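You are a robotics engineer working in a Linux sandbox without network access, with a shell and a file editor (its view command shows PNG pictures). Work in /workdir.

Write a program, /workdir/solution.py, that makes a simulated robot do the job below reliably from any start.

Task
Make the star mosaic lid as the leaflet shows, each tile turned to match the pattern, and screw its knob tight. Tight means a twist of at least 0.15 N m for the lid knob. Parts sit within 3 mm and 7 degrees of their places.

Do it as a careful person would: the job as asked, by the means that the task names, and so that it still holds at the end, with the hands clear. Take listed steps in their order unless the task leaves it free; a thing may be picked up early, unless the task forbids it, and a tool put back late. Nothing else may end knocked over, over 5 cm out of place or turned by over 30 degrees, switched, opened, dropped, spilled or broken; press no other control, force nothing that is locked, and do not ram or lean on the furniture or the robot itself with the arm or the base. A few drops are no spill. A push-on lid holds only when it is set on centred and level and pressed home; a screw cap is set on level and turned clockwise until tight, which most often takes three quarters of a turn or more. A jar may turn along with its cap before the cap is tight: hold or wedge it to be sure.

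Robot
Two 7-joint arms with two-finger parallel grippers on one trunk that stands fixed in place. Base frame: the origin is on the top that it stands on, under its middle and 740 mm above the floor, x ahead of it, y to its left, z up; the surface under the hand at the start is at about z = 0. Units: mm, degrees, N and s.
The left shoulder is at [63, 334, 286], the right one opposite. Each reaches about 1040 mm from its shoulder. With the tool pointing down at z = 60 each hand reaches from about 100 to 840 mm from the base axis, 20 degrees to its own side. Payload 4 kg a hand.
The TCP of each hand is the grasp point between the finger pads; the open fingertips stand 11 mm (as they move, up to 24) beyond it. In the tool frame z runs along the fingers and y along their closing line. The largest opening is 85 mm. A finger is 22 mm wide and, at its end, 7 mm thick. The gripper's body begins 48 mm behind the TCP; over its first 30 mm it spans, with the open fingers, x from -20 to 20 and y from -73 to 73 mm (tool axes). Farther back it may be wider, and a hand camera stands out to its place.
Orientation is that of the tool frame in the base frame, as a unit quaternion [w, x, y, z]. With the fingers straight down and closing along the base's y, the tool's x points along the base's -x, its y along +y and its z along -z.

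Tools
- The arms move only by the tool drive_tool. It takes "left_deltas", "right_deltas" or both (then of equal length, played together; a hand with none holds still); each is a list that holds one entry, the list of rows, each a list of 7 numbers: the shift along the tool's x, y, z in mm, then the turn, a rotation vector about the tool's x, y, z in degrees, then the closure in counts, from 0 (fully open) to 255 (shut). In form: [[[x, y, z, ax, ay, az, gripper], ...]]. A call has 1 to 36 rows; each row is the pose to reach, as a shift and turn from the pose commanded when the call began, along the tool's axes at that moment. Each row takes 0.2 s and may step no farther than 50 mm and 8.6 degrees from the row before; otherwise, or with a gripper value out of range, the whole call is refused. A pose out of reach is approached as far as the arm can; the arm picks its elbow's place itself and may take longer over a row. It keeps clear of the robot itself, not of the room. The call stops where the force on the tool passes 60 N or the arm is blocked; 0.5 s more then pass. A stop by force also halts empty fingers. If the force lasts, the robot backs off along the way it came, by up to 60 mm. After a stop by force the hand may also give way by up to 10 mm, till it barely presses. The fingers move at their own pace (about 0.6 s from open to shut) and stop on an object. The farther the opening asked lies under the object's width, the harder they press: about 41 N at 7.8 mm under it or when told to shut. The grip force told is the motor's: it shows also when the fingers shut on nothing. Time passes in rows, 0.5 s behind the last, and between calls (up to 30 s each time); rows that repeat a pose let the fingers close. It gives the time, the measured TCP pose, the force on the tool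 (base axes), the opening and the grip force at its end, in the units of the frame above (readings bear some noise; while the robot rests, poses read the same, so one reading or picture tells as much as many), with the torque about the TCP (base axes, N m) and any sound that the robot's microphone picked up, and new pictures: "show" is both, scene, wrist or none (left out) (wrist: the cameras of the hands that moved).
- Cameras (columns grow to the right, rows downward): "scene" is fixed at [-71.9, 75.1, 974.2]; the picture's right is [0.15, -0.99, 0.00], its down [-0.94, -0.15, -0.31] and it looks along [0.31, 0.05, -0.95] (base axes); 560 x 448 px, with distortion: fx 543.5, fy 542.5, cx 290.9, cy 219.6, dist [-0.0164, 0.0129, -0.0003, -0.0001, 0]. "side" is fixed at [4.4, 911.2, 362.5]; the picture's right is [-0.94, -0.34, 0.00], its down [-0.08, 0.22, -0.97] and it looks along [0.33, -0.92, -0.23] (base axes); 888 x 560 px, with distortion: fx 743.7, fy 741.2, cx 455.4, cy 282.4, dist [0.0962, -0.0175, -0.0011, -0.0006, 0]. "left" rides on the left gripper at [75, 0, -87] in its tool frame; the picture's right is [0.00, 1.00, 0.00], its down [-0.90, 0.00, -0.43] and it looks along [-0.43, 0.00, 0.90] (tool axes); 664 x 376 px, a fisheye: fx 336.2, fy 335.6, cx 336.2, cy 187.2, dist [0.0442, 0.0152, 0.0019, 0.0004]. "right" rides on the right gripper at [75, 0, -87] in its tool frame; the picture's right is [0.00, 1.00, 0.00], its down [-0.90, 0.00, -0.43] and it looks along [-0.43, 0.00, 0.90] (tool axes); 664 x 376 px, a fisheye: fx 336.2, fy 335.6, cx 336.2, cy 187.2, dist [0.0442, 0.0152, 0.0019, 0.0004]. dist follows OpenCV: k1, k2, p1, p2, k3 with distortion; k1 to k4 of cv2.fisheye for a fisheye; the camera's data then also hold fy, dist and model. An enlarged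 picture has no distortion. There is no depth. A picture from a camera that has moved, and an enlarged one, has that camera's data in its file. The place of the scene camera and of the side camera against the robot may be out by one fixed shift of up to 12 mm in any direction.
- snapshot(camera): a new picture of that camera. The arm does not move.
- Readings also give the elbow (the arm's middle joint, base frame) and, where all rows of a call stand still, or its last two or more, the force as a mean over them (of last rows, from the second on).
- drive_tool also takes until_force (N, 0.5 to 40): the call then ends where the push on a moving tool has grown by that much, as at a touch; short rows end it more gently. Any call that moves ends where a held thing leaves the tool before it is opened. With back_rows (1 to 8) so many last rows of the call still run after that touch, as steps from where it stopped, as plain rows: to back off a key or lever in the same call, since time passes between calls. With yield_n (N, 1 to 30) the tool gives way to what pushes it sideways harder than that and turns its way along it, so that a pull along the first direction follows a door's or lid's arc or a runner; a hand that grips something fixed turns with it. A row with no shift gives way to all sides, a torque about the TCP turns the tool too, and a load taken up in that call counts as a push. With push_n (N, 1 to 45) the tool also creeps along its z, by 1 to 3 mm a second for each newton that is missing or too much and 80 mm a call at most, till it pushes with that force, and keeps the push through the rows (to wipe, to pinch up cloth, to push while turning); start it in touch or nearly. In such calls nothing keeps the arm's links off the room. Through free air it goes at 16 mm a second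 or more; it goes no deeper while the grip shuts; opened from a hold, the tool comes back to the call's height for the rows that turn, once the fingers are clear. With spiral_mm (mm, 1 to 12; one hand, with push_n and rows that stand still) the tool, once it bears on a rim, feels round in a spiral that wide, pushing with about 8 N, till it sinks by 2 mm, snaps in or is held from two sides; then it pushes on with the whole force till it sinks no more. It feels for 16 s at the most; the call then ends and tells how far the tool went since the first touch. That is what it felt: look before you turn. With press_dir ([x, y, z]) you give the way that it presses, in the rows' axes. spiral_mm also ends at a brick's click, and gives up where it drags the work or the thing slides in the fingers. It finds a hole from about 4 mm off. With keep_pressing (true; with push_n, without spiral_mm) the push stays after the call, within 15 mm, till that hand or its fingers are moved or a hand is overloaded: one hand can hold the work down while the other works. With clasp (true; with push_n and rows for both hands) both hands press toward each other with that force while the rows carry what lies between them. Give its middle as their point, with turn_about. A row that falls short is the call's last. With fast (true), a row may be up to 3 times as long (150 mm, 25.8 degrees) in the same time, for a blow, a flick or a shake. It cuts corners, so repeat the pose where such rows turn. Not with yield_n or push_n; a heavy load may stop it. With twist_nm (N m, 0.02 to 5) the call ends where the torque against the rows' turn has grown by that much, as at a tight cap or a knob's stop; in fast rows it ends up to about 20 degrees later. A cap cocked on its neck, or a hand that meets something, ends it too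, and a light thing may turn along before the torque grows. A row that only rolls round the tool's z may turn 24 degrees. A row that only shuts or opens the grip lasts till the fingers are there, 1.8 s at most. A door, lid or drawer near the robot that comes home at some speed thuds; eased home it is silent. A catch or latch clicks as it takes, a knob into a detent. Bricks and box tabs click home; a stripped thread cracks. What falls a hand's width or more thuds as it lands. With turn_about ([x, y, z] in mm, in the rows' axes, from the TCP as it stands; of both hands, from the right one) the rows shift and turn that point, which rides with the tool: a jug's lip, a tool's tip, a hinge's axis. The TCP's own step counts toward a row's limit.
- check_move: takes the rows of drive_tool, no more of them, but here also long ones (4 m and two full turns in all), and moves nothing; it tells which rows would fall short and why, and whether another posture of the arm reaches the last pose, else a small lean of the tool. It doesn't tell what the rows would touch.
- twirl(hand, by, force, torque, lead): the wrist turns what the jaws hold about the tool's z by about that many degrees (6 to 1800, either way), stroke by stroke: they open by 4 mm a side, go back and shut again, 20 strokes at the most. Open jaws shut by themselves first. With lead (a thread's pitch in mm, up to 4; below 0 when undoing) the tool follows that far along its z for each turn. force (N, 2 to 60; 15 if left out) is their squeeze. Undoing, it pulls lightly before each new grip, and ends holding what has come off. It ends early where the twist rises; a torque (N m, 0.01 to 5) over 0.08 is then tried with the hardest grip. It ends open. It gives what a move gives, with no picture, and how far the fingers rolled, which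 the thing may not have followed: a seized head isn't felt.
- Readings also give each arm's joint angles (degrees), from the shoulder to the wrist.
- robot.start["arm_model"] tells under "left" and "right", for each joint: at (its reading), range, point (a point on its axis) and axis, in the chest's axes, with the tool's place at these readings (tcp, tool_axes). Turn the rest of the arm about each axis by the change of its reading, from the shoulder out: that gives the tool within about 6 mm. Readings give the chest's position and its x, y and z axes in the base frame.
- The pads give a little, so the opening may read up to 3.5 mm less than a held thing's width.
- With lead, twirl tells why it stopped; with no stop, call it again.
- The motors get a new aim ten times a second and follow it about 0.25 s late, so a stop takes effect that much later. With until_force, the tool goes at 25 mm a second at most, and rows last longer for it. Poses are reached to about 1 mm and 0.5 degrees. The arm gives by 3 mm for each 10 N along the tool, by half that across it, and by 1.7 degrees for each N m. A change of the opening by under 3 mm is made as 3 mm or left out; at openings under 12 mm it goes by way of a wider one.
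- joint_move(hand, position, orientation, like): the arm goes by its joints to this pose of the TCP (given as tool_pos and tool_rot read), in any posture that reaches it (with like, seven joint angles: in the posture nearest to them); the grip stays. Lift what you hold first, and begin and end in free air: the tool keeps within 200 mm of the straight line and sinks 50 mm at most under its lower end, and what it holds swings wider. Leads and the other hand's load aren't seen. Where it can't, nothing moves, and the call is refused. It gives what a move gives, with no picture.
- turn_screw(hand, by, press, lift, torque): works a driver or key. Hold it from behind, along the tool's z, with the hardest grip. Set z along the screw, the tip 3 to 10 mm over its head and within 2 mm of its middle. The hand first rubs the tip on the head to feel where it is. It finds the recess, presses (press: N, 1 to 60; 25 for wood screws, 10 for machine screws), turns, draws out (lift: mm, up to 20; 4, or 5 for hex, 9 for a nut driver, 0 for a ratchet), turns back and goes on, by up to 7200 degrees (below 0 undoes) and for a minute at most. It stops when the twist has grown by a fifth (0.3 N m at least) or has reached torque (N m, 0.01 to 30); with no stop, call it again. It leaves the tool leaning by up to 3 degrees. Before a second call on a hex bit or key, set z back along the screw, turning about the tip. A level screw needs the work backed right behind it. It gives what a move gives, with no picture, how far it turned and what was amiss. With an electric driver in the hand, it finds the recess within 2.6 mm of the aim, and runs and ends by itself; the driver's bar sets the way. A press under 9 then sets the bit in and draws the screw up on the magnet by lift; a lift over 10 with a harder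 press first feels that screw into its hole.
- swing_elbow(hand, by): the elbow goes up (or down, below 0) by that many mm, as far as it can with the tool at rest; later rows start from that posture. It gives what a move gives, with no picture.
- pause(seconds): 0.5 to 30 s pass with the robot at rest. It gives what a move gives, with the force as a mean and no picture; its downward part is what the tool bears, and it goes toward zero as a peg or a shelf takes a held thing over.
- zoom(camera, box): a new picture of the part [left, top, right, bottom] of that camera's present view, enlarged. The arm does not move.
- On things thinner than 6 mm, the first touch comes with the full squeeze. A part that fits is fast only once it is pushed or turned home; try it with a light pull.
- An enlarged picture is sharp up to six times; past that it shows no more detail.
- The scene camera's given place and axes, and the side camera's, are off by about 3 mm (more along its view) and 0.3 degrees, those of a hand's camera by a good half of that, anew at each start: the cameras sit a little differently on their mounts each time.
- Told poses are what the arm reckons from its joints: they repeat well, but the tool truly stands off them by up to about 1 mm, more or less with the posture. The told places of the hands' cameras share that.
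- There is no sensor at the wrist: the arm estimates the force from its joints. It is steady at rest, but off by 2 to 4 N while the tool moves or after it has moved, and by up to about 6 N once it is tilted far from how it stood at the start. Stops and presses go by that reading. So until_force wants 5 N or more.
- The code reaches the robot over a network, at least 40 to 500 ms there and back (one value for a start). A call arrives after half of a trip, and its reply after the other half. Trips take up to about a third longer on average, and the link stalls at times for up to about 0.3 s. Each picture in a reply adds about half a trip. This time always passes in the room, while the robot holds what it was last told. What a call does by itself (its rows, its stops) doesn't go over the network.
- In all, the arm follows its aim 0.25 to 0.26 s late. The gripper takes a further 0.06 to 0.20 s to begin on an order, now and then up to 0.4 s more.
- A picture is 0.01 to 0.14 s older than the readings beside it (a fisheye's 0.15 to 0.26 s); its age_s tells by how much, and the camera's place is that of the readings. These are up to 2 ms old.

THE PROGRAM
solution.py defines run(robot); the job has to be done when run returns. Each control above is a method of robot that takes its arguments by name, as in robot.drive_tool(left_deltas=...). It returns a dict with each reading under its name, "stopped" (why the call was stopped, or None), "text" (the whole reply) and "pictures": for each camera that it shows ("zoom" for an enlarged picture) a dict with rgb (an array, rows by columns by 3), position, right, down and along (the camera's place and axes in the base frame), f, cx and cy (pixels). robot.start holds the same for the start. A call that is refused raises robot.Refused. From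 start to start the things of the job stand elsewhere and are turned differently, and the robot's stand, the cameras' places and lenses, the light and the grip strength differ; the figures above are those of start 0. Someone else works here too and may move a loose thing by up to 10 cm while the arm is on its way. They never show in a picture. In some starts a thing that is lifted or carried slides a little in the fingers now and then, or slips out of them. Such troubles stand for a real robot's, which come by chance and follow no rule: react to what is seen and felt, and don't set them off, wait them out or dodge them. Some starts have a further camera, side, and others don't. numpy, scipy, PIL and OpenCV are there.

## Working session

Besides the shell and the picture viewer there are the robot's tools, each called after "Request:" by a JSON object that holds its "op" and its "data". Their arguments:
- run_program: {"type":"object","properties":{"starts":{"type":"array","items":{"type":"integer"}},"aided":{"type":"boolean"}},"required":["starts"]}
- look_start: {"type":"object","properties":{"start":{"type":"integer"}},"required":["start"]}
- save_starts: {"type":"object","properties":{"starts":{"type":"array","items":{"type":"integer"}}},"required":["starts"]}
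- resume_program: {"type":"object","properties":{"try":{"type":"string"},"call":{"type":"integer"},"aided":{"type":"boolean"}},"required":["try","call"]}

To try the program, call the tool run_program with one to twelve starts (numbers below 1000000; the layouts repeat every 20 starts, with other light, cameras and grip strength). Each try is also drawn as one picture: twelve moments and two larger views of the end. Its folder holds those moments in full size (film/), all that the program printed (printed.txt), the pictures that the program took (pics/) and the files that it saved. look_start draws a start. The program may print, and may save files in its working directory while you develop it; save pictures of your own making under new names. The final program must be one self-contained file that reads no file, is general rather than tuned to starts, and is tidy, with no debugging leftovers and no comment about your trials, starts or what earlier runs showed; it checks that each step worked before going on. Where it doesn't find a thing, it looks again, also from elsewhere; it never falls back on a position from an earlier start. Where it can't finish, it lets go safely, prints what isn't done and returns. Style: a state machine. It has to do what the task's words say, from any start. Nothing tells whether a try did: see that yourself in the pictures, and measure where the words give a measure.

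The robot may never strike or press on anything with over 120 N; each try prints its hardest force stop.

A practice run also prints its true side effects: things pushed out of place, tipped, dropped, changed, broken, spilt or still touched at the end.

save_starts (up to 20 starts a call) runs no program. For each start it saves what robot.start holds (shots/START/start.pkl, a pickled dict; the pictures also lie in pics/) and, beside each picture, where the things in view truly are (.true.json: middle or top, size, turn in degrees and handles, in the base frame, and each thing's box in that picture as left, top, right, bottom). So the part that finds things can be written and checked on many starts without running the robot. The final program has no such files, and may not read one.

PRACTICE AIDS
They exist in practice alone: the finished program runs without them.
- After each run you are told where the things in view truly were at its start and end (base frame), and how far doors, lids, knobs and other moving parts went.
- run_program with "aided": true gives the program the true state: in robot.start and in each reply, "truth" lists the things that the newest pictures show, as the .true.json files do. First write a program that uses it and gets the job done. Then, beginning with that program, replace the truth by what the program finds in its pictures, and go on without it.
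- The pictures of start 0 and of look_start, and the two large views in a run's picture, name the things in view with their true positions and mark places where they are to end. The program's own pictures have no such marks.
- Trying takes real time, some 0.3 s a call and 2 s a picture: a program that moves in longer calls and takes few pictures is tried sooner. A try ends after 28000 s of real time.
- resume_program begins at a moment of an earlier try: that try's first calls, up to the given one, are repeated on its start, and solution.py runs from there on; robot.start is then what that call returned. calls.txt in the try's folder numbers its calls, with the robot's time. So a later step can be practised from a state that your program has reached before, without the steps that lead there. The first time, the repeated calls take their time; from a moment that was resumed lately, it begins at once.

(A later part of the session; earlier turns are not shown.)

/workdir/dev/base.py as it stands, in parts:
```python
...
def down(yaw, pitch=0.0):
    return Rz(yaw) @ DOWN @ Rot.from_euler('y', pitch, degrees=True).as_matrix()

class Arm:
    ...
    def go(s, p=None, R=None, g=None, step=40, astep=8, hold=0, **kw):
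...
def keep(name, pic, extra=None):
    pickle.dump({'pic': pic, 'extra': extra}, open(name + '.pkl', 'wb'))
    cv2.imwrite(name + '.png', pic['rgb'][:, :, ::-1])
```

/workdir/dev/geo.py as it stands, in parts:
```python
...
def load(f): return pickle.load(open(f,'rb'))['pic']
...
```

```bash
cd /workdir; python3 - <<'E'
import pickle
for s in range(20):
    d=pickle.load(open(f'shots/{s}/start.pkl','rb'))
    print(s,d['left_joint angles'],d['right_joint angles'],[ (c,d['pictures'][c]['f'],d['pictures'][c]['rgb'].shape[:2]) for c in ('left','right')], d['left_tool_rot'])
E
cat > dev/ex3.py <<'E'
def short(o, s):
    return (o['clock'], o[s+'_tool_pos'], o[s+'_tool_rot'], o[s+'_wrist_force'], o[s+'_gripper_width'], o[s+'_finger_force'], o[s+'_joint angles'], o['stopped'])
def shot(robot, A, name, box):
    z = robot.zoom(camera=A.side, box=box)
    keep(name, z['pictures']['zoom'], {k: v for k, v in A.last.items() if k != 'pictures'})
def run(robot):
    L, R = Arm(robot, 'left'), Arm(robot, 'right')
    T = robot.start['truth']
    c = np.array([t for t in T if t['name'] == 'centre tile'][0]['centre'])
    B = c + [-10, 193, 3]
    L.go([330, 380, 300])
    k = 0
    for yaw, dz, off, pitch in [(0, 75, 0, 0), (0, 150, 0, 0), (-45, 75, 0, 0), (-90, 75, 0, 0), (-135, 75, 0, 0), (-180, 75, 0, 0), (-180, 150, 0, 0), (-90, 75, 30, 0), (0, 75, 30, 0), (0, 100, 0, 20), (0, 100, 0, -20), (0, 75, 0, 0)]:
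        o = R.go(B + [off, off, dz], down(yaw, pitch), hold=1); print(short(o, 'right'))
        shot(robot, R, f'cal{k}', [170, 10, 500, 340]); k += 1
    for name, pos, top, g, depth in [('centre', c, 41, 110, 7), ('corner', c + [0, 68, 0], 41, 110, 3), ('point', c + [70, 0, 0], 41, 110, 7), ('collar', c + [125, 228, 0], 37, 140, 7), ('knob', c + [125, 158, 0], 45, 110, 12)]:
        x, y = pos[:2]
        R.go([x, y, 110], down(0), g=g, hold=1)
        shot(robot, R, f'pre_{name}', [240, 110, 430, 300])
        R.go([x, y, top - depth + 23.7], step=15, hold=1)
        o = R.go(g=255, hold=2); print(name, short(o, 'right'))
        shot(robot, R, f'grip_{name}', [270, 180, 400, 310])
        o = R.go([x, y, 100], step=10); print(name, short(o, 'right'))
        shot(robot, R, f'held_{name}', [270, 180, 400, 310])
        o = R.go([x, y, 125], step=10)
        o = R.go(B + [-30, -30, 88]); print(name, short(o, 'right'))
        shot(robot, R, f'over_{name}', [270, 180, 400, 310])
        R.go([x, y, 125])
        R.go([x, y, top - depth + 24], step=15, hold=1)
        R.go(g=g, hold=2)
        R.go([x, y, 110])
    o = R.go(B + [0, 0, 75], g=0); print(short(o, 'right'))
    shot(robot, R, f'cal{k}', [170, 10, 500, 340])
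E
cat dev/base.py dev/ex3.py > solution.py
```

```text
0 [34.8, 28.7, 71.3, 95.5, -27.9, 76.3, -138.8] [20.7, 23.9, -18.7, 79.0, 7.6, 78.3, 140.6] [('left', 336.2, (376, 664)), ('right', 336.2, (376, 664))] [0.0, -0.001, 1.0, 0.0]
1 [11.7, 8.7, -28.1, 86.0, 4.1, 86.3, 140.2] [-35.5, 33.4, -72.2, 90.4, 32.2, 80.0, 140.2] [('left', 336.2, (376, 664)), ('right', 336.2, (376, 664))] [0.0, -0.001, 1.0, 0.0]
2 [10.7, 23.5, -29.9, 83.1, 11.8, 76.6, 138.8] [-45.1, 32.7, -83.8, 86.3, 32.5, 89.8, 142.3] [('left', 336.2, (376, 664)), ('right', 336.2, (376, 664))] [0.0, 0.0, 1.0, 0.0]
3 [6.1, 20.5, -29.4, 89.5, 10.4, 72.7, 142.9] [-40.8, 38.1, -83.5, 90.6, 38.0, 85.5, 135.7] [('left', 336.2, (376, 664)), ('right', 336.2, (376, 664))] [0.0, 0.0, 1.0, 0.0]
4 [17.0, 10.4, -24.3, 87.9, 4.4, 82.6, 138.5] [-43.8, 31.6, -83.4, 82.3, 31.4, 93.1, 143.4] [('left', 336.2, (376, 664)), ('right', 336.2, (376, 664))] [0.001, 0.0, 1.0, 0.001]
5 [11.8, 7.6, -26.6, 87.4, 3.4, 85.8, 141.6] [-27.8, 28.5, -62.3, 83.0, 25.2, 83.5, 145.6] [('left', 336.2, (376, 664)), ('right', 336.2, (376, 664))] [0.0, 0.0, 1.0, 0.0]
6 [8.8, 20.6, -27.7, 85.8, 9.7, 76.0, 142.6] [-23.4, 32.2, -62.6, 82.4, 28.5, 82.4, 140.7] [('left', 336.2, (376, 664)), ('right', 336.2, (376, 664))] [0.0, -0.001, 1.0, 0.0]
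7 [2.3, 22.4, -36.0, 90.0, 13.6, 72.0, 139.5] [-30.7, 33.1, -68.9, 87.4, 31.1, 80.8, 140.0] [('left', 336.2, (376, 664)), ('right', 336.2, (376, 664))] [0.0, 0.0, 1.0, 0.0]
8 [-16.3, 24.3, -60.7, 87.6, 21.3, 80.6, 134.3] [-13.8, 16.4, -49.1, 82.5, 12.3, 86.8, 145.6] [('left', 336.2, (376, 664)), ('right', 336.2, (376, 664))] [0.0, -0.001, 1.0, 0.0]
9 [10.0, 35.1, -31.0, 67.8, 17.3, 81.5, 141.1] [-128.6, -43.9, -75.9, 101.6, -42.3, 91.1, -123.2] [('left', 336.2, (376, 664)), ('right', 336.2, (376, 664))] [0.0, -0.001, 1.0, -0.001]
10 [-16.7, 22.2, -40.4, 85.0, 14.5, 78.2, 155.5] [3.9, 23.4, -36.1, 87.9, 14.1, 73.3, 138.2] [('left', 336.2, (376, 664)), ('right', 336.2, (376, 664))] [0.0, 0.0, 1.0, 0.0]
11 [-5.6, 18.1, -40.5, 88.9, 12.0, 77.4, 143.9] [-41.6, 18.0, -76.8, 89.8, 17.6, 86.1, 144.3] [('left', 336.2, (376, 664)), ('right', 336.2, (376, 664))] [0.0, 0.0, 1.0, 0.0]
12 [-35.7, 39.6, -77.8, 78.6, 38.6, 91.1, 142.4] [6.0, 21.7, -34.5, 80.7, 12.2, 81.2, 139.8] [('left', 336.2, (376, 664)), ('right', 336.2, (376, 664))] [0.0, 0.0, 1.0, 0.0]
13 [3.2, 22.5, -35.6, 88.6, 13.5, 73.2, 139.3] [-28.6, 30.5, -66.9, 81.3, 27.9, 86.1, 142.9] [('left', 336.2, (376, 664)), ('right', 336.2, (376, 664))] [0.0, 0.0, 1.0, 0.0]
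14 [-3.1, 15.0, -35.7, 80.1, 8.7, 87.7, 147.8] [-26.8, 32.0, -67.7, 80.0, 29.4, 86.9, 140.9] [('left', 336.2, (376, 664)), ('right', 336.2, (376, 664))] [0.0, -0.001, 1.0, 0.0]
15 [-39.7, 27.2, -69.4, 89.4, 25.7, 81.2, 148.5] [27.5, 12.3, -14.6, 85.4, 3.1, 82.7, 137.9] [('left', 336.2, (376, 664)), ('right', 336.2, (376, 664))] [0.0, 0.0, 1.0, 0.0]
16 [24.9, 11.1, -16.0, 87.7, 3.1, 81.5, 138.9] [-51.2, 41.7, -92.8, 97.5, 41.6, 86.2, 134.1] [('left', 336.2, (376, 664)), ('right', 336.2, (376, 664))] [0.001, 0.0, 1.0, -0.001]
17 [16.6, 10.3, -24.3, 88.5, 4.2, 82.1, 138.9] [-42.3, 35.6, -83.7, 88.5, 35.4, 87.6, 138.4] [('left', 336.2, (376, 664)), ('right', 336.2, (376, 664))] [0.0, 0.0, 1.0, 0.0]
18 [31.8, 24.6, -6.1, 63.9, 2.5, 91.6, 142.8] [111.2, -32.3, 65.8, 102.5, 29.3, 91.8, 131.8] [('left', 336.2, (376, 664)), ('right', 336.2, (376, 664))] [0.0, 0.0, 1.0, 0.0]
19 [-0.7, 16.8, -30.3, 96.8, 8.8, 69.0, 148.3] [-29.9, 31.9, -65.5, 88.9, 29.5, 78.2, 141.3] [('left', 336.2, (376, 664)), ('right', 336.2, (376, 664))] [-0.002, 0.0, 1.0, -0.001]
```

Request:
{"op": "run_program", "data": {"starts": [3,13,15,17], "aided": true}}

```text
start 3: the program ran to its end; ended at 120 s after 97 calls; force stops 0; side effects: none; picture: runs/004_start3/film.png
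truly, at the start (base frame, mm): frame bar middle [217.0, 230.0, 44.0], turned -90.0 degrees; frame bar middle [275.0, 230.0, 44.0], turned -90.0 degrees; frame bar middle [333.0, 230.0, 44.0], turned -90.0 degrees; frame bar middle [391.0, 230.0, 44.0], turned -90.0 degrees; centre tile middle [282.0, -168.0, 34.0], turned -90.0 degrees; point tile middle [212.0, -100.0, 34.0], turned 0.0 degrees; point tile middle [212.0, -236.0, 34.0], turned -90.0 degrees; point tile middle [282.0, -236.0, 34.0], turned -180.0 degrees; point tile middle [352.0, -168.0, 34.0], turned -90.0 degrees; corner tile middle [212.0, -168.0, 34.0], turned 90.0 degrees; corner tile middle [282.0, -100.0, 34.0], turned 0.0 degrees; corner tile middle [352.0, -100.0, 34.0], turned -90.0 degrees; corner tile middle [352.0, -236.0, 34.0], turned 0.0 degrees; wooden collar middle [407.0, 60.0, 32.0], turned -90.0 degrees; lid knob middle [407.0, -10.0, 36.0], turned -90.0 degrees; mosaic lid leaflet middle [592.0, 4.0, 133.0], turned -90.0 degrees
truly, at the end (base frame, mm): frame bar middle [217.0, 230.0, 44.0], turned -90.0 degrees; frame bar middle [275.0, 230.0, 44.0], turned -90.0 degrees; frame bar middle [333.0, 230.0, 44.0], turned -90.0 degrees; frame bar middle [391.0, 230.0, 44.0], turned -90.0 degrees; centre tile middle [282.0, -167.0, 34.0], turned -90.0 degrees; point tile middle [212.0, -100.0, 34.0], turned 0.0 degrees; point tile middle [212.0, -236.0, 34.0], turned -90.0 degrees; point tile middle [282.0, -236.0, 34.0], turned -180.0 degrees; point tile middle [353.0, -167.0, 34.0], turned -90.0 degrees; corner tile middle [212.0, -168.0, 34.0], turned 90.0 degrees; corner tile middle [282.0, -100.0, 34.0], turned 0.0 degrees; corner tile middle [352.0, -100.0, 34.0],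 turned -90.0 degrees; corner tile middle [352.0, -236.0, 34.0], turned 0.0 degrees; wooden collar middle [406.0, 60.0, 32.0], turned -90.0 degrees; lid knob middle [407.0, -9.0, 36.0], turned -90.0 degrees; lid blank middle [272.0, 25.0, 50.0], turned -90.0 degrees
, -48.2, 115.2, 57.3, 55.2, 58.1], None)
(30.4, [272.4, 24.9, 112.0], [0.002, 0.0, 1.0, 0.0], [0.2, -1.1, -0.1], 85.1, 0.0, [22.9, 42.3, -56.3, 107.8, 43.6, 54.5, 80.2], None)
centre (35.8, [281.8, -167.9, 57.9], [0.001, 0.0, 1.0, 0.0], [-0.2, 0.3, 1.3], 30.0, 41.9, [-1.7, 36.8, -52.1, 135.9, 58.5, 33.9, 82.4], None)
centre (37.5, [281.8, -168.0, 99.8], [0.001, 0.0, 1.0, 0.0], [-0.4, -0.7, -0.4], 30.0, 42.5, [-10.0, 32.4, -62.6, 133.1, 46.9, 40.8, 92.6], None)
centre (41.3, [242.9, -4.8, 126.1], [0.002, 0.0, 1.0, 0.0], [0.5, -0.6, -0.2], 30.0, 42.3, [20.6, 37.1, -58.9, 114.3, 41.0, 52.3, 78.5], None)
corner (53.5, [282.4, -100.4, 62.0], [0.002, -0.001, 1.0, 0.0], [0.4, -0.7, 1.2], 30.0, 41.6, [9.6, 38.9, -51.0, 127.8, 52.9, 38.0, 80.4], None)
corner (55.4, [281.8, -100.8, 99.9], [0.002, 0.0, 1.0, -0.001], [0.8, -1.5, 0.6], 30.0, 41.3, [4.3, 35.0, -58.2, 125.6, 45.0, 43.8, 87.1], None)
corner (58.0, [242.4, -5.3, 124.8], [0.002, 0.0, 1.0, -0.001], [0.0, -1.0, 0.6], 30.0, 41.7, [21.3, 36.7, -57.8, 114.4, 40.4, 51.7, 79.1], None)
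point (69.5, [351.5, -167.9, 57.9], [0.001, -0.001, 1.0, -0.001], [0.3, -0.6, 1.7], 30.0, 42.0, [-7.6, 41.6, -52.5, 125.4, 54.7, 40.3, 96.3], None)
point (71.2, [351.6, -167.6, 100.2], [0.001, -0.001, 1.0, 0.0], [-0.3, -1.6, 0.2], 30.0, 42.1, [-12.6, 37.5, -59.7, 123.0, 46.7, 46.4, 103.0], None)
point (75.0, [243.1, -4.8, 125.4], [0.002, -0.001, 1.0, 0.0], [1.6, -0.9, 0.3], 30.0, 42.1, [21.1, 36.6, -57.8, 114.3, 40.3, 51.7, 79.4], None)
collar (87.8, [407.7, 59.4, 53.6], [0.002, -0.001, 1.0, -0.001], [0.6, -0.9, 2.5], 17.9, 41.4, [21.2, 56.6, -50.3, 88.2, 48.9, 59.0, 94.9], None)
collar (89.8, [408.2, 59.7, 100.6], [0.002, -0.001, 1.0, -0.001], [1.1, -1.7, 0.3], 17.9, 41.9, [20.2, 52.9, -52.9, 86.0, 45.3, 64.1, 97.5], None)
collar (93.6, [242.5, -4.3, 125.0], [0.002, -0.001, 1.0, -0.001], [-0.4, 0.1, 0.0], 17.9, 42.1, [21.4, 36.7, -57.8, 114.3, 40.4, 51.8, 79.1], None)
knob (105.9, [407.4, -10.2, 56.4], [0.002, -0.001, 1.0, -0.001], [0.4, -0.5, 0.6], 26.0, 41.5, [12.6, 52.3, -50.9, 98.9, 49.6, 54.0, 96.0], None)
knob (107.7, [407.1, -9.6, 100.1], [0.001, -0.001, 1.0, -0.001], [0.4, -0.7, -0.5], 26.0, 41.2, [11.0, 48.6, -54.1, 96.9, 45.4, 59.0, 99.1], None)
knob (110.7, [241.9, -4.9, 125.2], [0.003, -0.001, 1.0, 0.0], [0.9, 0.1, 1.6], 26.0, 41.3, [21.1, 37.0, -58.5, 114.5, 41.0, 52.0, 78.4], None)
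(120.2, [271.5, 24.9, 112.1], [0.003, 0.0, 1.0, -0.001], [-0.3, -0.9, 0.1], 84.8, 0.1, [23.5, 41.9, -55.6, 107.9, 43.2, 54.2, 80.3], None)

start 13: the program ran to its end; ended at 124 s after 97 calls; force stops 0; side effects: none; picture: runs/004_start13/film.png
truly, at the start (base frame, mm): frame bar middle [217.0, 230.0, 44.0], turned -90.0 degrees; frame bar middle [275.0, 230.0, 44.0], turned -90.0 degrees; frame bar middle [333.0, 230.0, 44.0], turned -90.0 degrees; frame bar middle [391.0, 230.0, 44.0], turned -90.0 degrees; centre tile middle [282.0, -168.0, 34.0], turned -90.0 degrees; point tile middle [212.0, -100.0, 34.0], turned 0.0 degrees; point tile middle [212.0, -236.0, 34.0], turned -90.0 degrees; point tile middle [282.0, -236.0, 34.0], turned -180.0 degrees; point tile middle [352.0, -168.0, 34.0], turned -90.0 degrees; corner tile middle [212.0, -168.0, 34.0], turned 90.0 degrees; corner tile middle [282.0, -100.0, 34.0], turned 0.0 degrees; corner tile middle [352.0, -100.0, 34.0], turned -90.0 degrees; corner tile middle [352.0, -236.0, 34.0], turned 0.0 degrees; wooden collar middle [407.0, 60.0, 32.0], turned -90.0 degrees; lid knob middle [407.0, -10.0, 36.0], turned -90.0 degrees; mosaic lid leaflet middle [584.0, 93.0, 133.0], turned -91.0 degrees
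truly, at the end (base frame, mm): frame bar middle [217.0, 230.0, 44.0], turned -90.0 degrees; frame bar middle [275.0, 230.0, 44.0], turned -90.0 degrees; frame bar middle [333.0, 230.0, 44.0], turned -90.0 degrees; frame bar middle [391.0, 230.0, 44.0], turned -90.0 degrees; centre tile middle [282.0, -168.0, 34.0], turned -90.0 degrees; point tile middle [212.0, -100.0, 34.0], turned 0.0 degrees; point tile middle [212.0, -236.0, 34.0], turned -90.0 degrees; point tile middle [282.0, -236.0, 34.0], turned -180.0 degrees; point tile middle [352.0, -168.0, 34.0], turned -90.0 degrees; corner tile middle [212.0, -168.0, 34.0], turned 90.0 degrees; corner tile middle [282.0, -100.0, 34.0], turned 0.0 degrees; corner tile middle [352.0, -100.0, 34.0], turned -90.0 degrees; corner tile middle [352.0, -236.0, 34.0], turned 0.0 degrees; wooden collar middle [407.0, 60.0, 32.0], turned -90.0 degrees; lid knob middle [406.0, -10.0, 36.0], turned -83.0 degrees; lid blank middle [272.0, 25.0, 50.0], turned -90.0 degrees
5, -34.8, 115.6, 50.4, 48.4, 64.3], None)
(32.6, [272.1, 25.0, 112.5], [0.001, 0.002, 1.0, -0.001], [-0.2, -0.6, 0.8], 85.3, 0.1, [29.1, 37.0, -44.6, 107.8, 34.0, 49.3, 88.7], None)
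centre (38.5, [281.6, -168.0, 57.8], [0.001, 0.002, 1.0, -0.001], [-0.5, -0.3, 0.6], 29.9, 32.7, [7.7, 31.0, -37.7, 136.1, 46.6, 25.9, 95.0], None)
centre (40.5, [282.1, -167.8, 100.1], [0.001, 0.003, 1.0, -0.002], [-0.8, -0.2, -1.1], 29.9, 32.5, [-1.7, 25.8, -48.9, 133.1, 35.7, 34.6, 105.0], None)
centre (43.9, [242.2, -4.3, 125.0], [0.001, 0.002, 1.0, -0.002], [-0.8, 0.0, 1.0], 29.9, 33.1, [26.7, 32.3, -48.1, 114.4, 32.7, 47.7, 86.5], None)
corner (55.3, [282.1, -99.8, 61.6], [0.001, 0.003, 1.0, -0.002], [-0.1, 0.2, 1.2], 29.9, 32.5, [16.7, 34.3, -39.9, 127.8, 43.2, 32.2, 89.9], None)
corner (57.1, [281.7, -100.5, 100.3], [0.001, 0.003, 1.0, -0.001], [-0.6, -0.8, -1.3], 29.9, 32.9, [10.9, 29.9, -47.2, 125.6, 36.0, 38.9, 96.3], None)
corner (60.1, [241.6, -4.8, 124.8], [0.001, 0.002, 1.0, -0.002], [0.1, -1.2, 0.7], 29.9, 32.9, [26.7, 32.3, -48.1, 114.5, 32.7, 47.7, 86.4], None)
point (71.1, [351.9, -168.2, 58.1], [0.0, 0.001, 1.0, 0.0], [-1.0, 0.1, 1.8], 29.9, 32.6, [-0.5, 36.3, -40.6, 125.5, 44.3, 33.5, 106.6], None)
point (73.1, [351.9, -167.7, 100.6], [0.0, 0.001, 1.0, 0.0], [-0.2, -0.4, -1.2], 29.9, 32.7, [-6.2, 31.7, -48.0, 123.1, 36.9, 40.6, 113.0], None)
point (76.5, [241.3, -5.0, 124.5], [-0.001, 0.001, 1.0, 0.0], [-0.2, -0.6, 1.6], 29.9, 32.5, [26.5, 32.3, -48.2, 114.6, 32.6, 47.5, 86.6], None)
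collar (89.2, [406.7, 59.9, 54.0], [0.0, 0.001, 1.0, 0.0], [-1.0, -1.0, 1.8], 17.9, 32.7, [25.6, 52.5, -40.3, 88.4, 39.4, 54.0, 101.2], None)
collar (91.2, [407.2, 59.5, 100.6], [0.0, 0.001, 1.0, 0.0], [-1.3, -0.7, -0.6], 17.9, 32.2, [24.4, 48.8, -42.9, 86.4, 36.4, 59.4, 103.4], None)
collar (95.2, [243.2, -4.6, 124.9], [0.0, 0.001, 1.0, 0.0], [-1.2, 0.1, -0.1], 17.9, 32.4, [26.7, 32.2, -47.6, 114.4, 32.2, 47.4, 87.2], None)
knob (108.1, [407.3, -9.5, 56.8], [0.0, 0.001, 1.0, 0.0], [-0.9, -1.0, 1.3], 26.0, 32.8, [17.5, 48.0, -40.8, 98.9, 40.2, 48.7, 103.2], None)
knob (110.1, [406.9, -10.1, 100.4], [0.0, 0.001, 1.0, 0.0], [-0.3, -1.0, -0.3], 26.0, 32.8, [15.6, 44.1, -44.1, 97.1, 36.7, 54.1, 105.9], None)
knob (113.6, [242.1, -5.6, 124.6], [0.0, 0.001, 1.0, 0.0], [0.0, 0.4, 0.4], 26.0, 32.9, [26.6, 32.1, -47.8, 114.7, 32.3, 47.3, 87.1], None)
(123.2, [272.8, 25.2, 112.3], [0.0, 0.001, 1.0, 0.001], [-0.1, -0.4, 1.2], 85.3, 0.0, [28.4, 37.4, -45.5, 107.8, 34.7, 49.5, 88.3], None)

start 15: the program ran to its end; ended at 141 s after 97 calls; force stops 0; side effects: none; picture: runs/004_start15/film.png
truly, at the start (base frame, mm): frame bar middle [217.0, 280.0, 44.0], turned -90.0 degrees; frame bar middle [275.0, 280.0, 44.0], turned -90.0 degrees; frame bar middle [333.0, 280.0, 44.0], turned -90.0 degrees; frame bar middle [391.0, 280.0, 44.0], turned -90.0 degrees; centre tile middle [282.0, -118.0, 34.0], turned -90.0 degrees; point tile middle [212.0, -50.0, 34.0], turned 0.0 degrees; point tile middle [212.0, -186.0, 34.0], turned -90.0 degrees; point tile middle [282.0, -186.0, 34.0], turned -180.0 degrees; point tile middle [352.0, -118.0, 34.0], turned -90.0 degrees; corner tile middle [212.0, -118.0, 34.0], turned 90.0 degrees; corner tile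 middle [282.0, -50.0, 34.0], turned 0.0 degrees; corner tile middle [352.0, -50.0, 34.0], turned -90.0 degrees; corner tile middle [352.0, -186.0, 34.0], turned 0.0 degrees; wooden collar middle [407.0, 110.0, 32.0], turned -90.0 degrees; lid knob middle [407.0, 40.0, 36.0], turned -90.0 degrees; mosaic lid leaflet middle [597.0, 117.0, 133.0], turned -90.0 degrees
truly, at the end (base frame, mm): frame bar middle [217.0, 280.0, 44.0], turned -90.0 degrees; frame bar middle [275.0, 280.0, 44.0], turned -90.0 degrees; frame bar middle [333.0, 280.0, 44.0], turned -90.0 degrees; frame bar middle [391.0, 280.0, 44.0], turned -90.0 degrees; centre tile middle [282.0, -121.0, 34.0], turned -90.0 degrees; point tile middle [212.0, -50.0, 34.0], turned 0.0 degrees; point tile middle [212.0, -186.0, 34.0], turned -90.0 degrees; point tile middle [282.0, -186.0, 34.0], turned -180.0 degrees; point tile middle [352.0, -118.0, 34.0], turned -90.0 degrees; corner tile middle [212.0, -118.0, 34.0], turned 90.0 degrees; corner tile middle [282.0, -50.0, 34.0], turned 0.0 degrees; corner tile middle [352.0, -50.0, 34.0], turned -90.0 degrees; corner tile middle [352.0, -186.0, 34.0], turned 0.0 degrees; wooden collar middle [407.0, 110.0, 32.0], turned -117.0 degrees; lid knob middle [407.0, 40.0, 36.0], turned -90.0 degrees; lid blank middle [272.0, 75.0, 50.0], turned -90.0 degrees
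84.0], None)
(35.2, [272.2, 75.3, 112.0], [0.002, -0.001, 1.0, 0.0], [-0.7, 1.3, 0.5], 85.1, 0.0, [53.7, 34.0, -12.8, 100.2, 9.9, 46.9, 108.9], None)
centre (42.2, [281.4, -118.1, 58.2], [0.002, -0.001, 1.0, 0.0], [0.5, 0.9, 0.6], 30.0, 42.9, [35.7, 27.7, -10.4, 131.3, 13.4, 21.8, 122.8], None)
centre (44.6, [281.7, -118.1, 99.7], [0.002, -0.001, 1.0, 0.0], [-0.7, -0.4, -0.7], 30.0, 42.7, [32.1, 21.3, -14.5, 128.7, 10.5, 30.9, 125.4], None)
centre (48.6, [241.7, 44.9, 124.4], [0.002, 0.003, 1.0, -0.001], [-0.5, 0.4, -1.3], 0.0, 34.4, [53.0, 29.0, -15.6, 107.3, 10.8, 45.2, 105.3], None)
corner (63.0, [281.5, -50.2, 61.7], [0.002, -0.002, 1.0, 0.0], [-0.3, 0.8, -1.1], 30.0, 42.2, [41.8, 31.0, -13.1, 122.0, 14.6, 28.3, 114.2], None)
corner (65.3, [281.5, -50.4, 100.3], [0.002, -0.001, 1.0, 0.0], [1.7, -0.3, 0.5], 30.0, 42.4, [39.3, 26.0, -16.1, 120.0, 12.4, 35.4, 116.1], None)
corner (68.8, [241.3, 44.9, 124.7], [0.002, -0.002, 1.0, -0.001], [0.5, -0.6, -0.9], 30.0, 42.9, [52.5, 29.0, -16.4, 107.2, 11.5, 45.3, 105.1], None)
point (81.7, [351.8, -118.1, 57.5], [-0.001, -0.001, 1.0, -0.002], [-0.4, 0.2, 0.7], 30.0, 42.6, [26.5, 32.0, -12.7, 121.2, 14.4, 28.3, 130.0], None)
point (84.1, [351.8, -117.8, 100.5], [-0.001, -0.001, 1.0, -0.001], [-0.6, -1.1, 0.2], 30.0, 42.5, [23.8, 26.5, -16.0, 118.9, 12.1, 36.3, 132.1], None)
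point (88.0, [241.2, 45.5, 124.5], [0.001, -0.001, 1.0, 0.0], [0.4, -0.7, -0.8], 30.0, 42.6, [51.7, 29.2, -17.4, 107.2, 12.0, 45.3, 104.6], None)
collar (102.3, [406.5, 109.5, 53.6], [0.0, -0.001, 1.0, 0.001], [-1.0, 0.0, 0.8], 17.9, 42.9, [43.7, 50.0, -14.5, 80.3, 14.2, 51.4, 118.1], None)
collar (104.7, [407.0, 110.3, 100.0], [0.0, 0.0, 1.0, 0.001], [0.3, 1.2, -1.4], 17.9, 42.9, [43.7, 46.2, -14.5, 78.1, 12.4, 57.1, 119.4], None)
collar (109.4, [242.1, 45.8, 124.6], [0.0, -0.001, 1.0, 0.001], [0.9, 0.4, -0.5], 17.9, 42.1, [52.3, 29.1, -16.4, 107.1, 11.1, 45.2, 105.5], None)
knob (124.5, [406.7, 40.1, 56.9], [0.001, -0.001, 1.0, 0.001], [-0.1, -0.2, -0.1], 25.8, 42.5, [37.7, 44.5, -14.7, 92.4, 14.5, 44.9, 121.4], None)
knob (127.1, [407.0, 40.5, 100.2], [0.001, -0.001, 1.0, 0.001], [0.0, 0.2, 0.8], 25.8, 42.8, [37.7, 40.4, -14.7, 90.4, 12.3, 50.7, 123.2], None)
knob (131.1, [241.5, 44.5, 124.7], [0.002, 0.0, 1.0, 0.001], [0.7, -0.5, 0.3], 25.8, 42.8, [52.6, 28.9, -16.1, 107.5, 11.1, 45.0, 105.4], None)
(140.6, [271.3, 75.1, 112.2], [0.002, -0.001, 1.0, 0.001], [-0.1, 0.9, -0.4], 84.7, 0.0, [51.7, 34.3, -15.9, 100.4, 12.4, 46.9, 106.6], None)

start 17: the program ran to its end; ended at 128 s after 97 calls; force stops 0; side effects: none; picture: runs/004_start17/film.png
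truly, at the start (base frame, mm): frame bar middle [217.0, 230.0, 44.0], turned -90.0 degrees; frame bar middle [275.0, 230.0, 44.0], turned -90.0 degrees; frame bar middle [333.0, 230.0, 44.0], turned -90.0 degrees; frame bar middle [391.0, 230.0, 44.0], turned -90.0 degrees; centre tile middle [282.0, -168.0, 34.0], turned -90.0 degrees; point tile middle [212.0, -100.0, 34.0], turned 0.0 degrees; point tile middle [212.0, -236.0, 34.0], turned -90.0 degrees; point tile middle [282.0, -236.0, 34.0], turned -180.0 degrees; point tile middle [352.0, -168.0, 34.0], turned -90.0 degrees; corner tile middle [212.0, -168.0, 34.0], turned 90.0 degrees; corner tile middle [282.0, -100.0, 34.0], turned 0.0 degrees; corner tile middle [352.0, -100.0, 34.0], turned -90.0 degrees; corner tile middle [352.0, -236.0, 34.0], turned 0.0 degrees; wooden collar middle [407.0, 60.0, 32.0], turned -90.0 degrees; lid knob middle [407.0, -10.0, 36.0], turned -90.0 degrees; lid blank middle [272.0, 25.0, 50.0], turned -90.0 degrees
truly, at the end (base frame, mm): frame bar middle [217.0, 230.0, 44.0], turned -90.0 degrees; frame bar middle [275.0, 230.0, 44.0], turned -90.0 degrees; frame bar middle [333.0, 230.0, 44.0], turned -90.0 degrees; frame bar middle [391.0, 230.0, 44.0], turned -90.0 degrees; centre tile middle [282.0, -167.0, 34.0], turned -90.0 degrees; point tile middle [212.0, -100.0, 34.0], turned 0.0 degrees; point tile middle [212.0, -236.0, 34.0], turned -90.0 degrees; point tile middle [282.0, -236.0, 34.0], turned -180.0 degrees; point tile middle [352.0, -167.0, 34.0], turned -90.0 degrees; corner tile middle [212.0, -168.0, 34.0], turned 90.0 degrees; corner tile middle [282.0, -99.0, 34.0], turned 0.0 degrees; corner tile middle [352.0, -100.0, 34.0], turned -90.0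 degrees; corner tile middle [352.0, -236.0, 34.0], turned 0.0 degrees; wooden collar middle [408.0, 61.0, 32.0], turned -90.0 degrees; lid knob middle [407.0, -10.0, 36.0], turned -90.0 degrees; lid blank middle [272.0, 25.0, 50.0], turned -90.0 degrees
.3, 115.2, 56.4, 54.1, 59.1], None)
(34.4, [272.2, 25.2, 112.5], [-0.003, -0.002, 1.0, 0.0], [-0.1, 0.0, 0.6], 85.3, 0.1, [23.4, 41.6, -54.8, 107.5, 41.9, 53.8, 82.0], None)
centre (40.6, [281.7, -168.2, 58.2], [-0.002, -0.002, 1.0, 0.0], [1.7, 0.6, 0.9], 29.9, 27.5, [-0.8, 35.9, -50.2, 135.7, 56.3, 32.7, 85.2], None)
centre (42.8, [281.7, -168.0, 100.3], [-0.002, -0.001, 1.0, -0.001], [0.1, -1.2, 0.6], 29.9, 27.9, [-9.2, 31.4, -60.8, 132.8, 44.8, 40.0, 95.2], None)
centre (46.4, [242.0, -5.0, 124.8], [-0.002, -0.002, 1.0, 0.0], [0.8, -0.5, 0.2], 29.9, 27.5, [21.3, 36.5, -57.3, 114.3, 39.6, 51.4, 80.1], None)
corner (58.4, [281.8, -100.0, 61.8], [-0.002, -0.002, 1.0, 0.0], [0.9, -0.4, 1.7], 29.9, 27.1, [10.4, 38.3, -49.7, 127.6, 51.2, 37.2, 82.2], None)
corner (60.4, [281.5, -100.4, 100.1], [-0.002, -0.001, 1.0, 0.0], [0.4, 0.3, -1.3], 29.9, 27.2, [4.9, 34.4, -56.9, 125.4, 43.5, 43.2, 88.9], None)
corner (63.7, [241.6, -5.3, 124.6], [-0.002, -0.002, 1.0, 0.0], [1.9, -0.5, 1.4], 29.9, 27.7, [21.7, 36.2, -56.7, 114.4, 39.1, 51.0, 80.6], None)
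point (75.8, [352.0, -168.1, 58.0], [-0.002, -0.002, 1.0, 0.0], [0.0, 1.1, 2.9], 29.9, 28.0, [-6.9, 40.9, -50.9, 125.2, 52.9, 39.4, 98.5], None)
point (78.0, [352.4, -168.4, 100.4], [-0.002, -0.002, 1.0, 0.0], [0.2, 0.2, -0.5], 29.9, 28.0, [-12.1, 36.7, -58.1, 122.7, 44.9, 45.7, 105.1], None)
point (81.5, [241.9, -4.6, 125.0], [0.001, -0.001, 1.0, -0.002], [-0.6, -1.1, 1.3], 29.9, 28.1, [22.1, 36.0, -56.3, 114.2, 39.0, 51.2, 80.4], None)
collar (94.4, [406.6, 59.6, 53.7], [0.0, -0.001, 1.0, -0.001], [-0.2, 0.1, 0.8], 18.0, 27.6, [22.2, 55.6, -48.0, 88.2, 46.5, 57.8, 96.5], None)
collar (96.6, [406.9, 59.5, 100.2], [0.0, -0.001, 1.0, -0.001], [0.3, 1.6, 0.5], 18.0, 28.0, [20.7, 52.3, -51.7, 86.1, 44.0, 63.4, 98.3], None)
collar (100.2, [242.3, -5.2, 125.0], [0.0, -0.001, 1.0, -0.001], [0.3, 1.1, 0.8], 18.0, 27.9, [21.8, 36.1, -56.6, 114.4, 39.1, 51.1, 80.5], None)
knob (112.4, [407.3, -9.8, 56.7], [0.0, -0.001, 1.0, 0.0], [0.8, 0.1, 2.8], 26.1, 27.8, [13.0, 51.9, -49.9, 98.8, 48.4, 53.5, 97.0], None)
knob (114.6, [407.1, -10.2, 100.1], [0.0, -0.001, 1.0, 0.0], [0.6, 0.4, -0.2], 26.1, 28.1, [11.3, 48.1, -53.1, 96.9, 44.4, 58.5, 100.0], None)
knob (118.2, [242.1, -5.1, 124.8], [0.0, -0.001, 1.0, -0.001], [0.8, -0.4, 0.7], 26.1, 27.6, [21.8, 36.1, -56.6, 114.4, 39.2, 51.1, 80.4], None)
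(127.0, [271.9, 24.8, 111.9], [0.001, -0.001, 1.0, -0.001], [0.6, 0.8, 1.7], 85.3, 0.0, [24.2, 41.0, -53.7, 107.8, 41.4, 53.2, 82.3], None)
```

```bash
ls /workdir/runs
```

```text
002_start3
003_start3
004_start13
004_start15
004_start17
004_start3
```

```bash
cd /workdir; cat > dev/mont.py <<'E'
import sys,cv2,numpy as np
def mont(files,out,cols,size=440,gain=1.0):
    ims=[]
    for f in files:
        i=cv2.imread(f) if isinstance(f,str) else f
        if i is None: i=np.zeros((size,size,3),np.uint8)
        s=size/max(i.shape[:2]); i=cv2.resize(i,None,fx=s,fy=s,interpolation=cv2.INTER_AREA)
        ims.append(cv2.copyMakeBorder(i,0,size-i.shape[0],0,size-i.shape[1],0))
    while len(ims)%cols: ims.append(np.zeros_like(ims[0]))
    m=np.vstack([np.hstack(ims[r:r+cols]) for r in range(0,len(ims),cols)])
    cv2.imwrite(out,np.clip(m*gain,0,255).astype(np.uint8))
if __name__=='__main__':
    mont(sys.argv[4:],sys.argv[1],int(sys.argv[2]),int(sys.argv[3]))
E
python3 dev/mont.py pics/m.png 5 380 $(for s in 3 13; do for k in held over; do for n in centre corner point collar knob; do echo runs/004_start$s/${k}_$n.png; done; done; done); sed -n 26,40p runs/004_start15/calls.txt; head -12 runs/004_start3/printed.txt
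```

```text
26 37.9 s drive_tool
27 38.2 s zoom
28 40.3 s drive_tool
29 42.2 s drive_tool
30 42.6 s zoom
31 44.6 s drive_tool
32 45.0 s zoom
33 46.5 s drive_tool
34 48.6 s drive_tool
35 48.9 s zoom
36 51.0 s drive_tool
37 53.1 s drive_tool
38 56.0 s drive_tool
39 57.2 s drive_tool
40 58.7 s drive_tool
(6.8, [271.9, 24.9, 111.6], [0.001, 0.003, 1.0, 0.0], [-0.4, -0.8, 0.3], 85.1, 0.1, [21.4, 44.2, -59.7, 107.8, 46.4, 56.4, 77.3], None)
(8.2, [272.5, 24.5, 187.0], [0.001, 0.003, 1.0, 0.001], [-0.3, -0.7, -0.3], 85.1, 0.1, [17.3, 38.1, -66.3, 101.9, 38.3, 65.9, 83.9], None)
(10.4, [272.7, 25.0, 112.4], [0.001, 0.385, 0.923, 0.001], [-0.1, -1.2, 0.8], 85.1, 0.0, [27.3, 38.1, -47.6, 108.0, 36.5, 50.1, 41.5], None)
(12.6, [272.5, 25.2, 112.6], [-0.001, 0.708, 0.706, 0.0], [-0.5, -0.4, -0.2], 85.1, 0.1, [33.9, 34.2, -36.3, 108.1, 27.2, 46.5, 5.2], None)
(14.7, [272.6, 25.1, 112.1], [-0.002, 0.925, 0.381, 0.0], [-0.3, 0.0, 0.8], 85.1, 0.0, [42.2, 31.2, -23.5, 108.5, 17.2, 43.7, -30.4], None)
(16.9, [272.5, 25.7, 112.7], [-0.001, 1.0, 0.0, -0.002], [1.2, -1.4, 1.4], 85.1, 0.0, [51.0, 29.5, -10.9, 108.6, 7.6, 42.7, -66.1], None)
(18.3, [272.7, 24.8, 187.4], [-0.001, 1.0, 0.0, -0.002], [0.6, 0.1, 0.1], 85.1, 0.0, [49.8, 22.4, -12.1, 102.8, 5.3, 55.3, -64.0], None)
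(21.7, [302.1, 55.2, 111.7], [-0.001, 0.707, 0.707, -0.001], [0.4, -0.9, 1.0], 85.1, 0.0, [36.0, 37.7, -33.3, 100.1, 25.8, 50.1, 9.3], None)
(25.1, [302.5, 54.8, 112.0], [0.0, 0.002, 1.0, 0.002], [0.9, -1.5, 1.4], 85.1, 0.0, [24.2, 46.0, -55.4, 99.8, 44.0, 58.4, 83.7], None)
(26.6, [272.2, 25.5, 137.3], [-0.174, 0.002, 0.985, 0.001], [0.8, -0.2, 0.5], 85.1, 0.0, [12.6, 52.6, -64.6, 94.8, 29.6, 68.2, 97.7], None)
(28.8, [272.0, 25.3, 137.5], [0.173, 0.001, 0.985, 0.0], [-0.9, -0.3, -0.2], 85.1, 0.1, [39.0, 33.0, -48.2, 115.2, 57.3, 55.2, 58.1], None)
(30.4, [272.4, 24.9, 112.0], [0.002, 0.0, 1.0, 0.0], [0.2, -1.1, -0.1], 85.1, 0.0, [22.9, 42.3, -56.3, 107.8, 43.6, 54.5, 80.2], None)
```

View /workdir/pics/m.png

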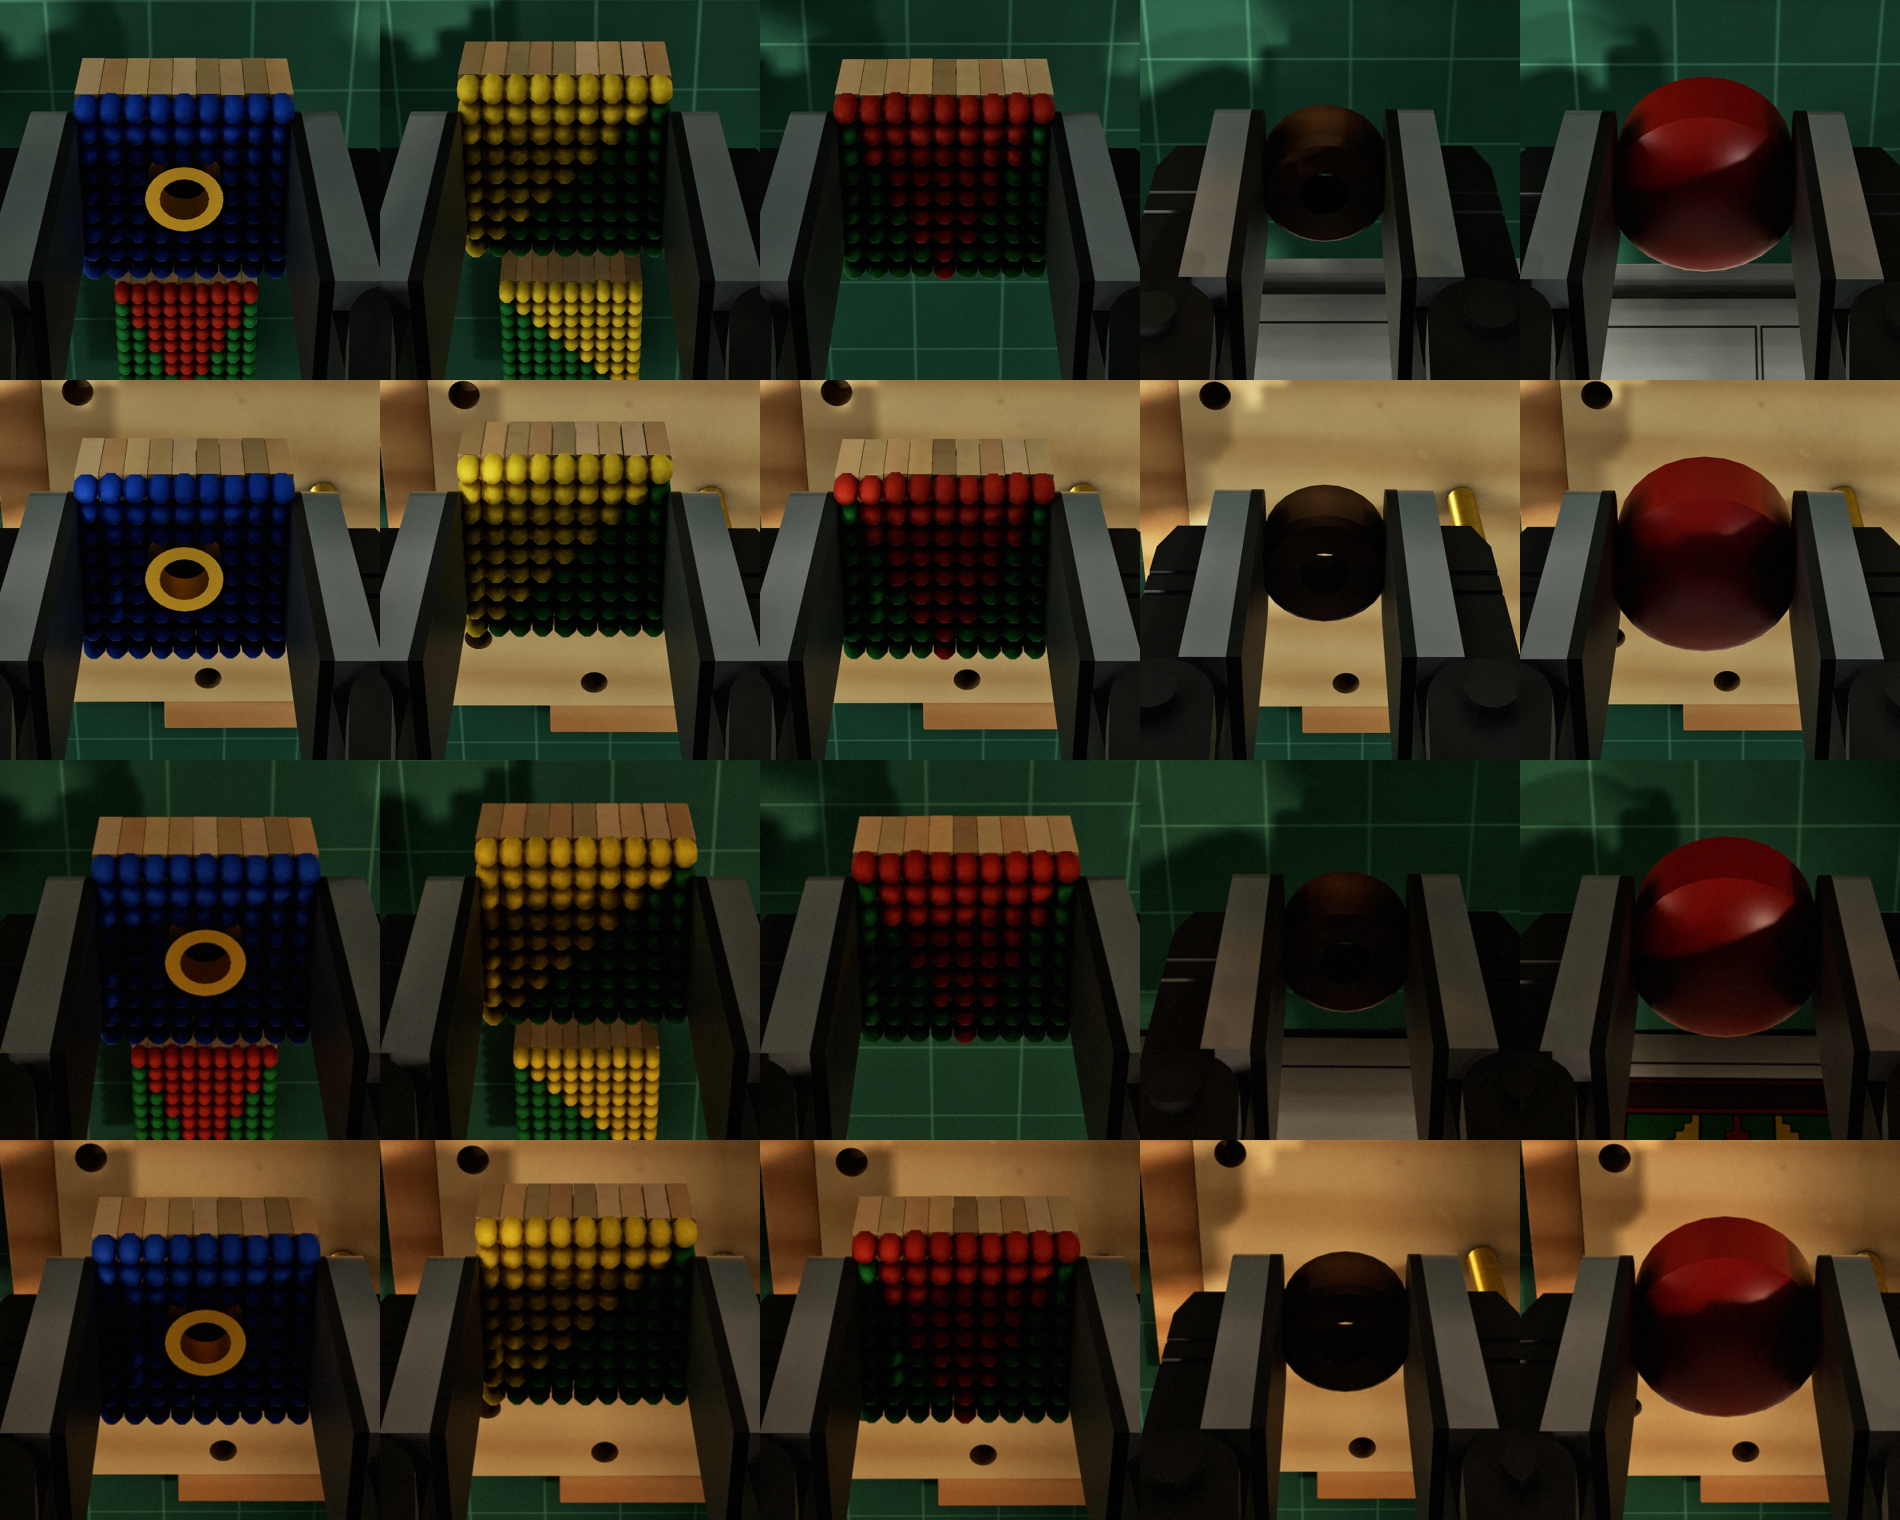

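```bash
cd /workdir; python3 - <<'E'
import cv2,numpy as np
def g(f): 
    i=cv2.imread(f).astype(np.float32)/255; return (255*i**0.6).astype(np.uint8)
a=g('runs/004_start17/over_point.png'); b=g('runs/004_start15/pre_corner.png')
c=cv2.resize(a[70:300,110:342],None,fx=2.86,fy=2.86,interpolation=cv2.INTER_CUBIC)
d=cv2.resize(cv2.imread('runs/003_start3/s_bar.png')[230:400,230:400],None,fx=3.9,fy=3.9,interpolation=cv2.INTER_CUBIC)
import sys; sys.path.insert(0,'dev'); from mont import mont
mont([a,b,c,d],'pics/m.png',2,664)
E
```

```text
(no output)
```

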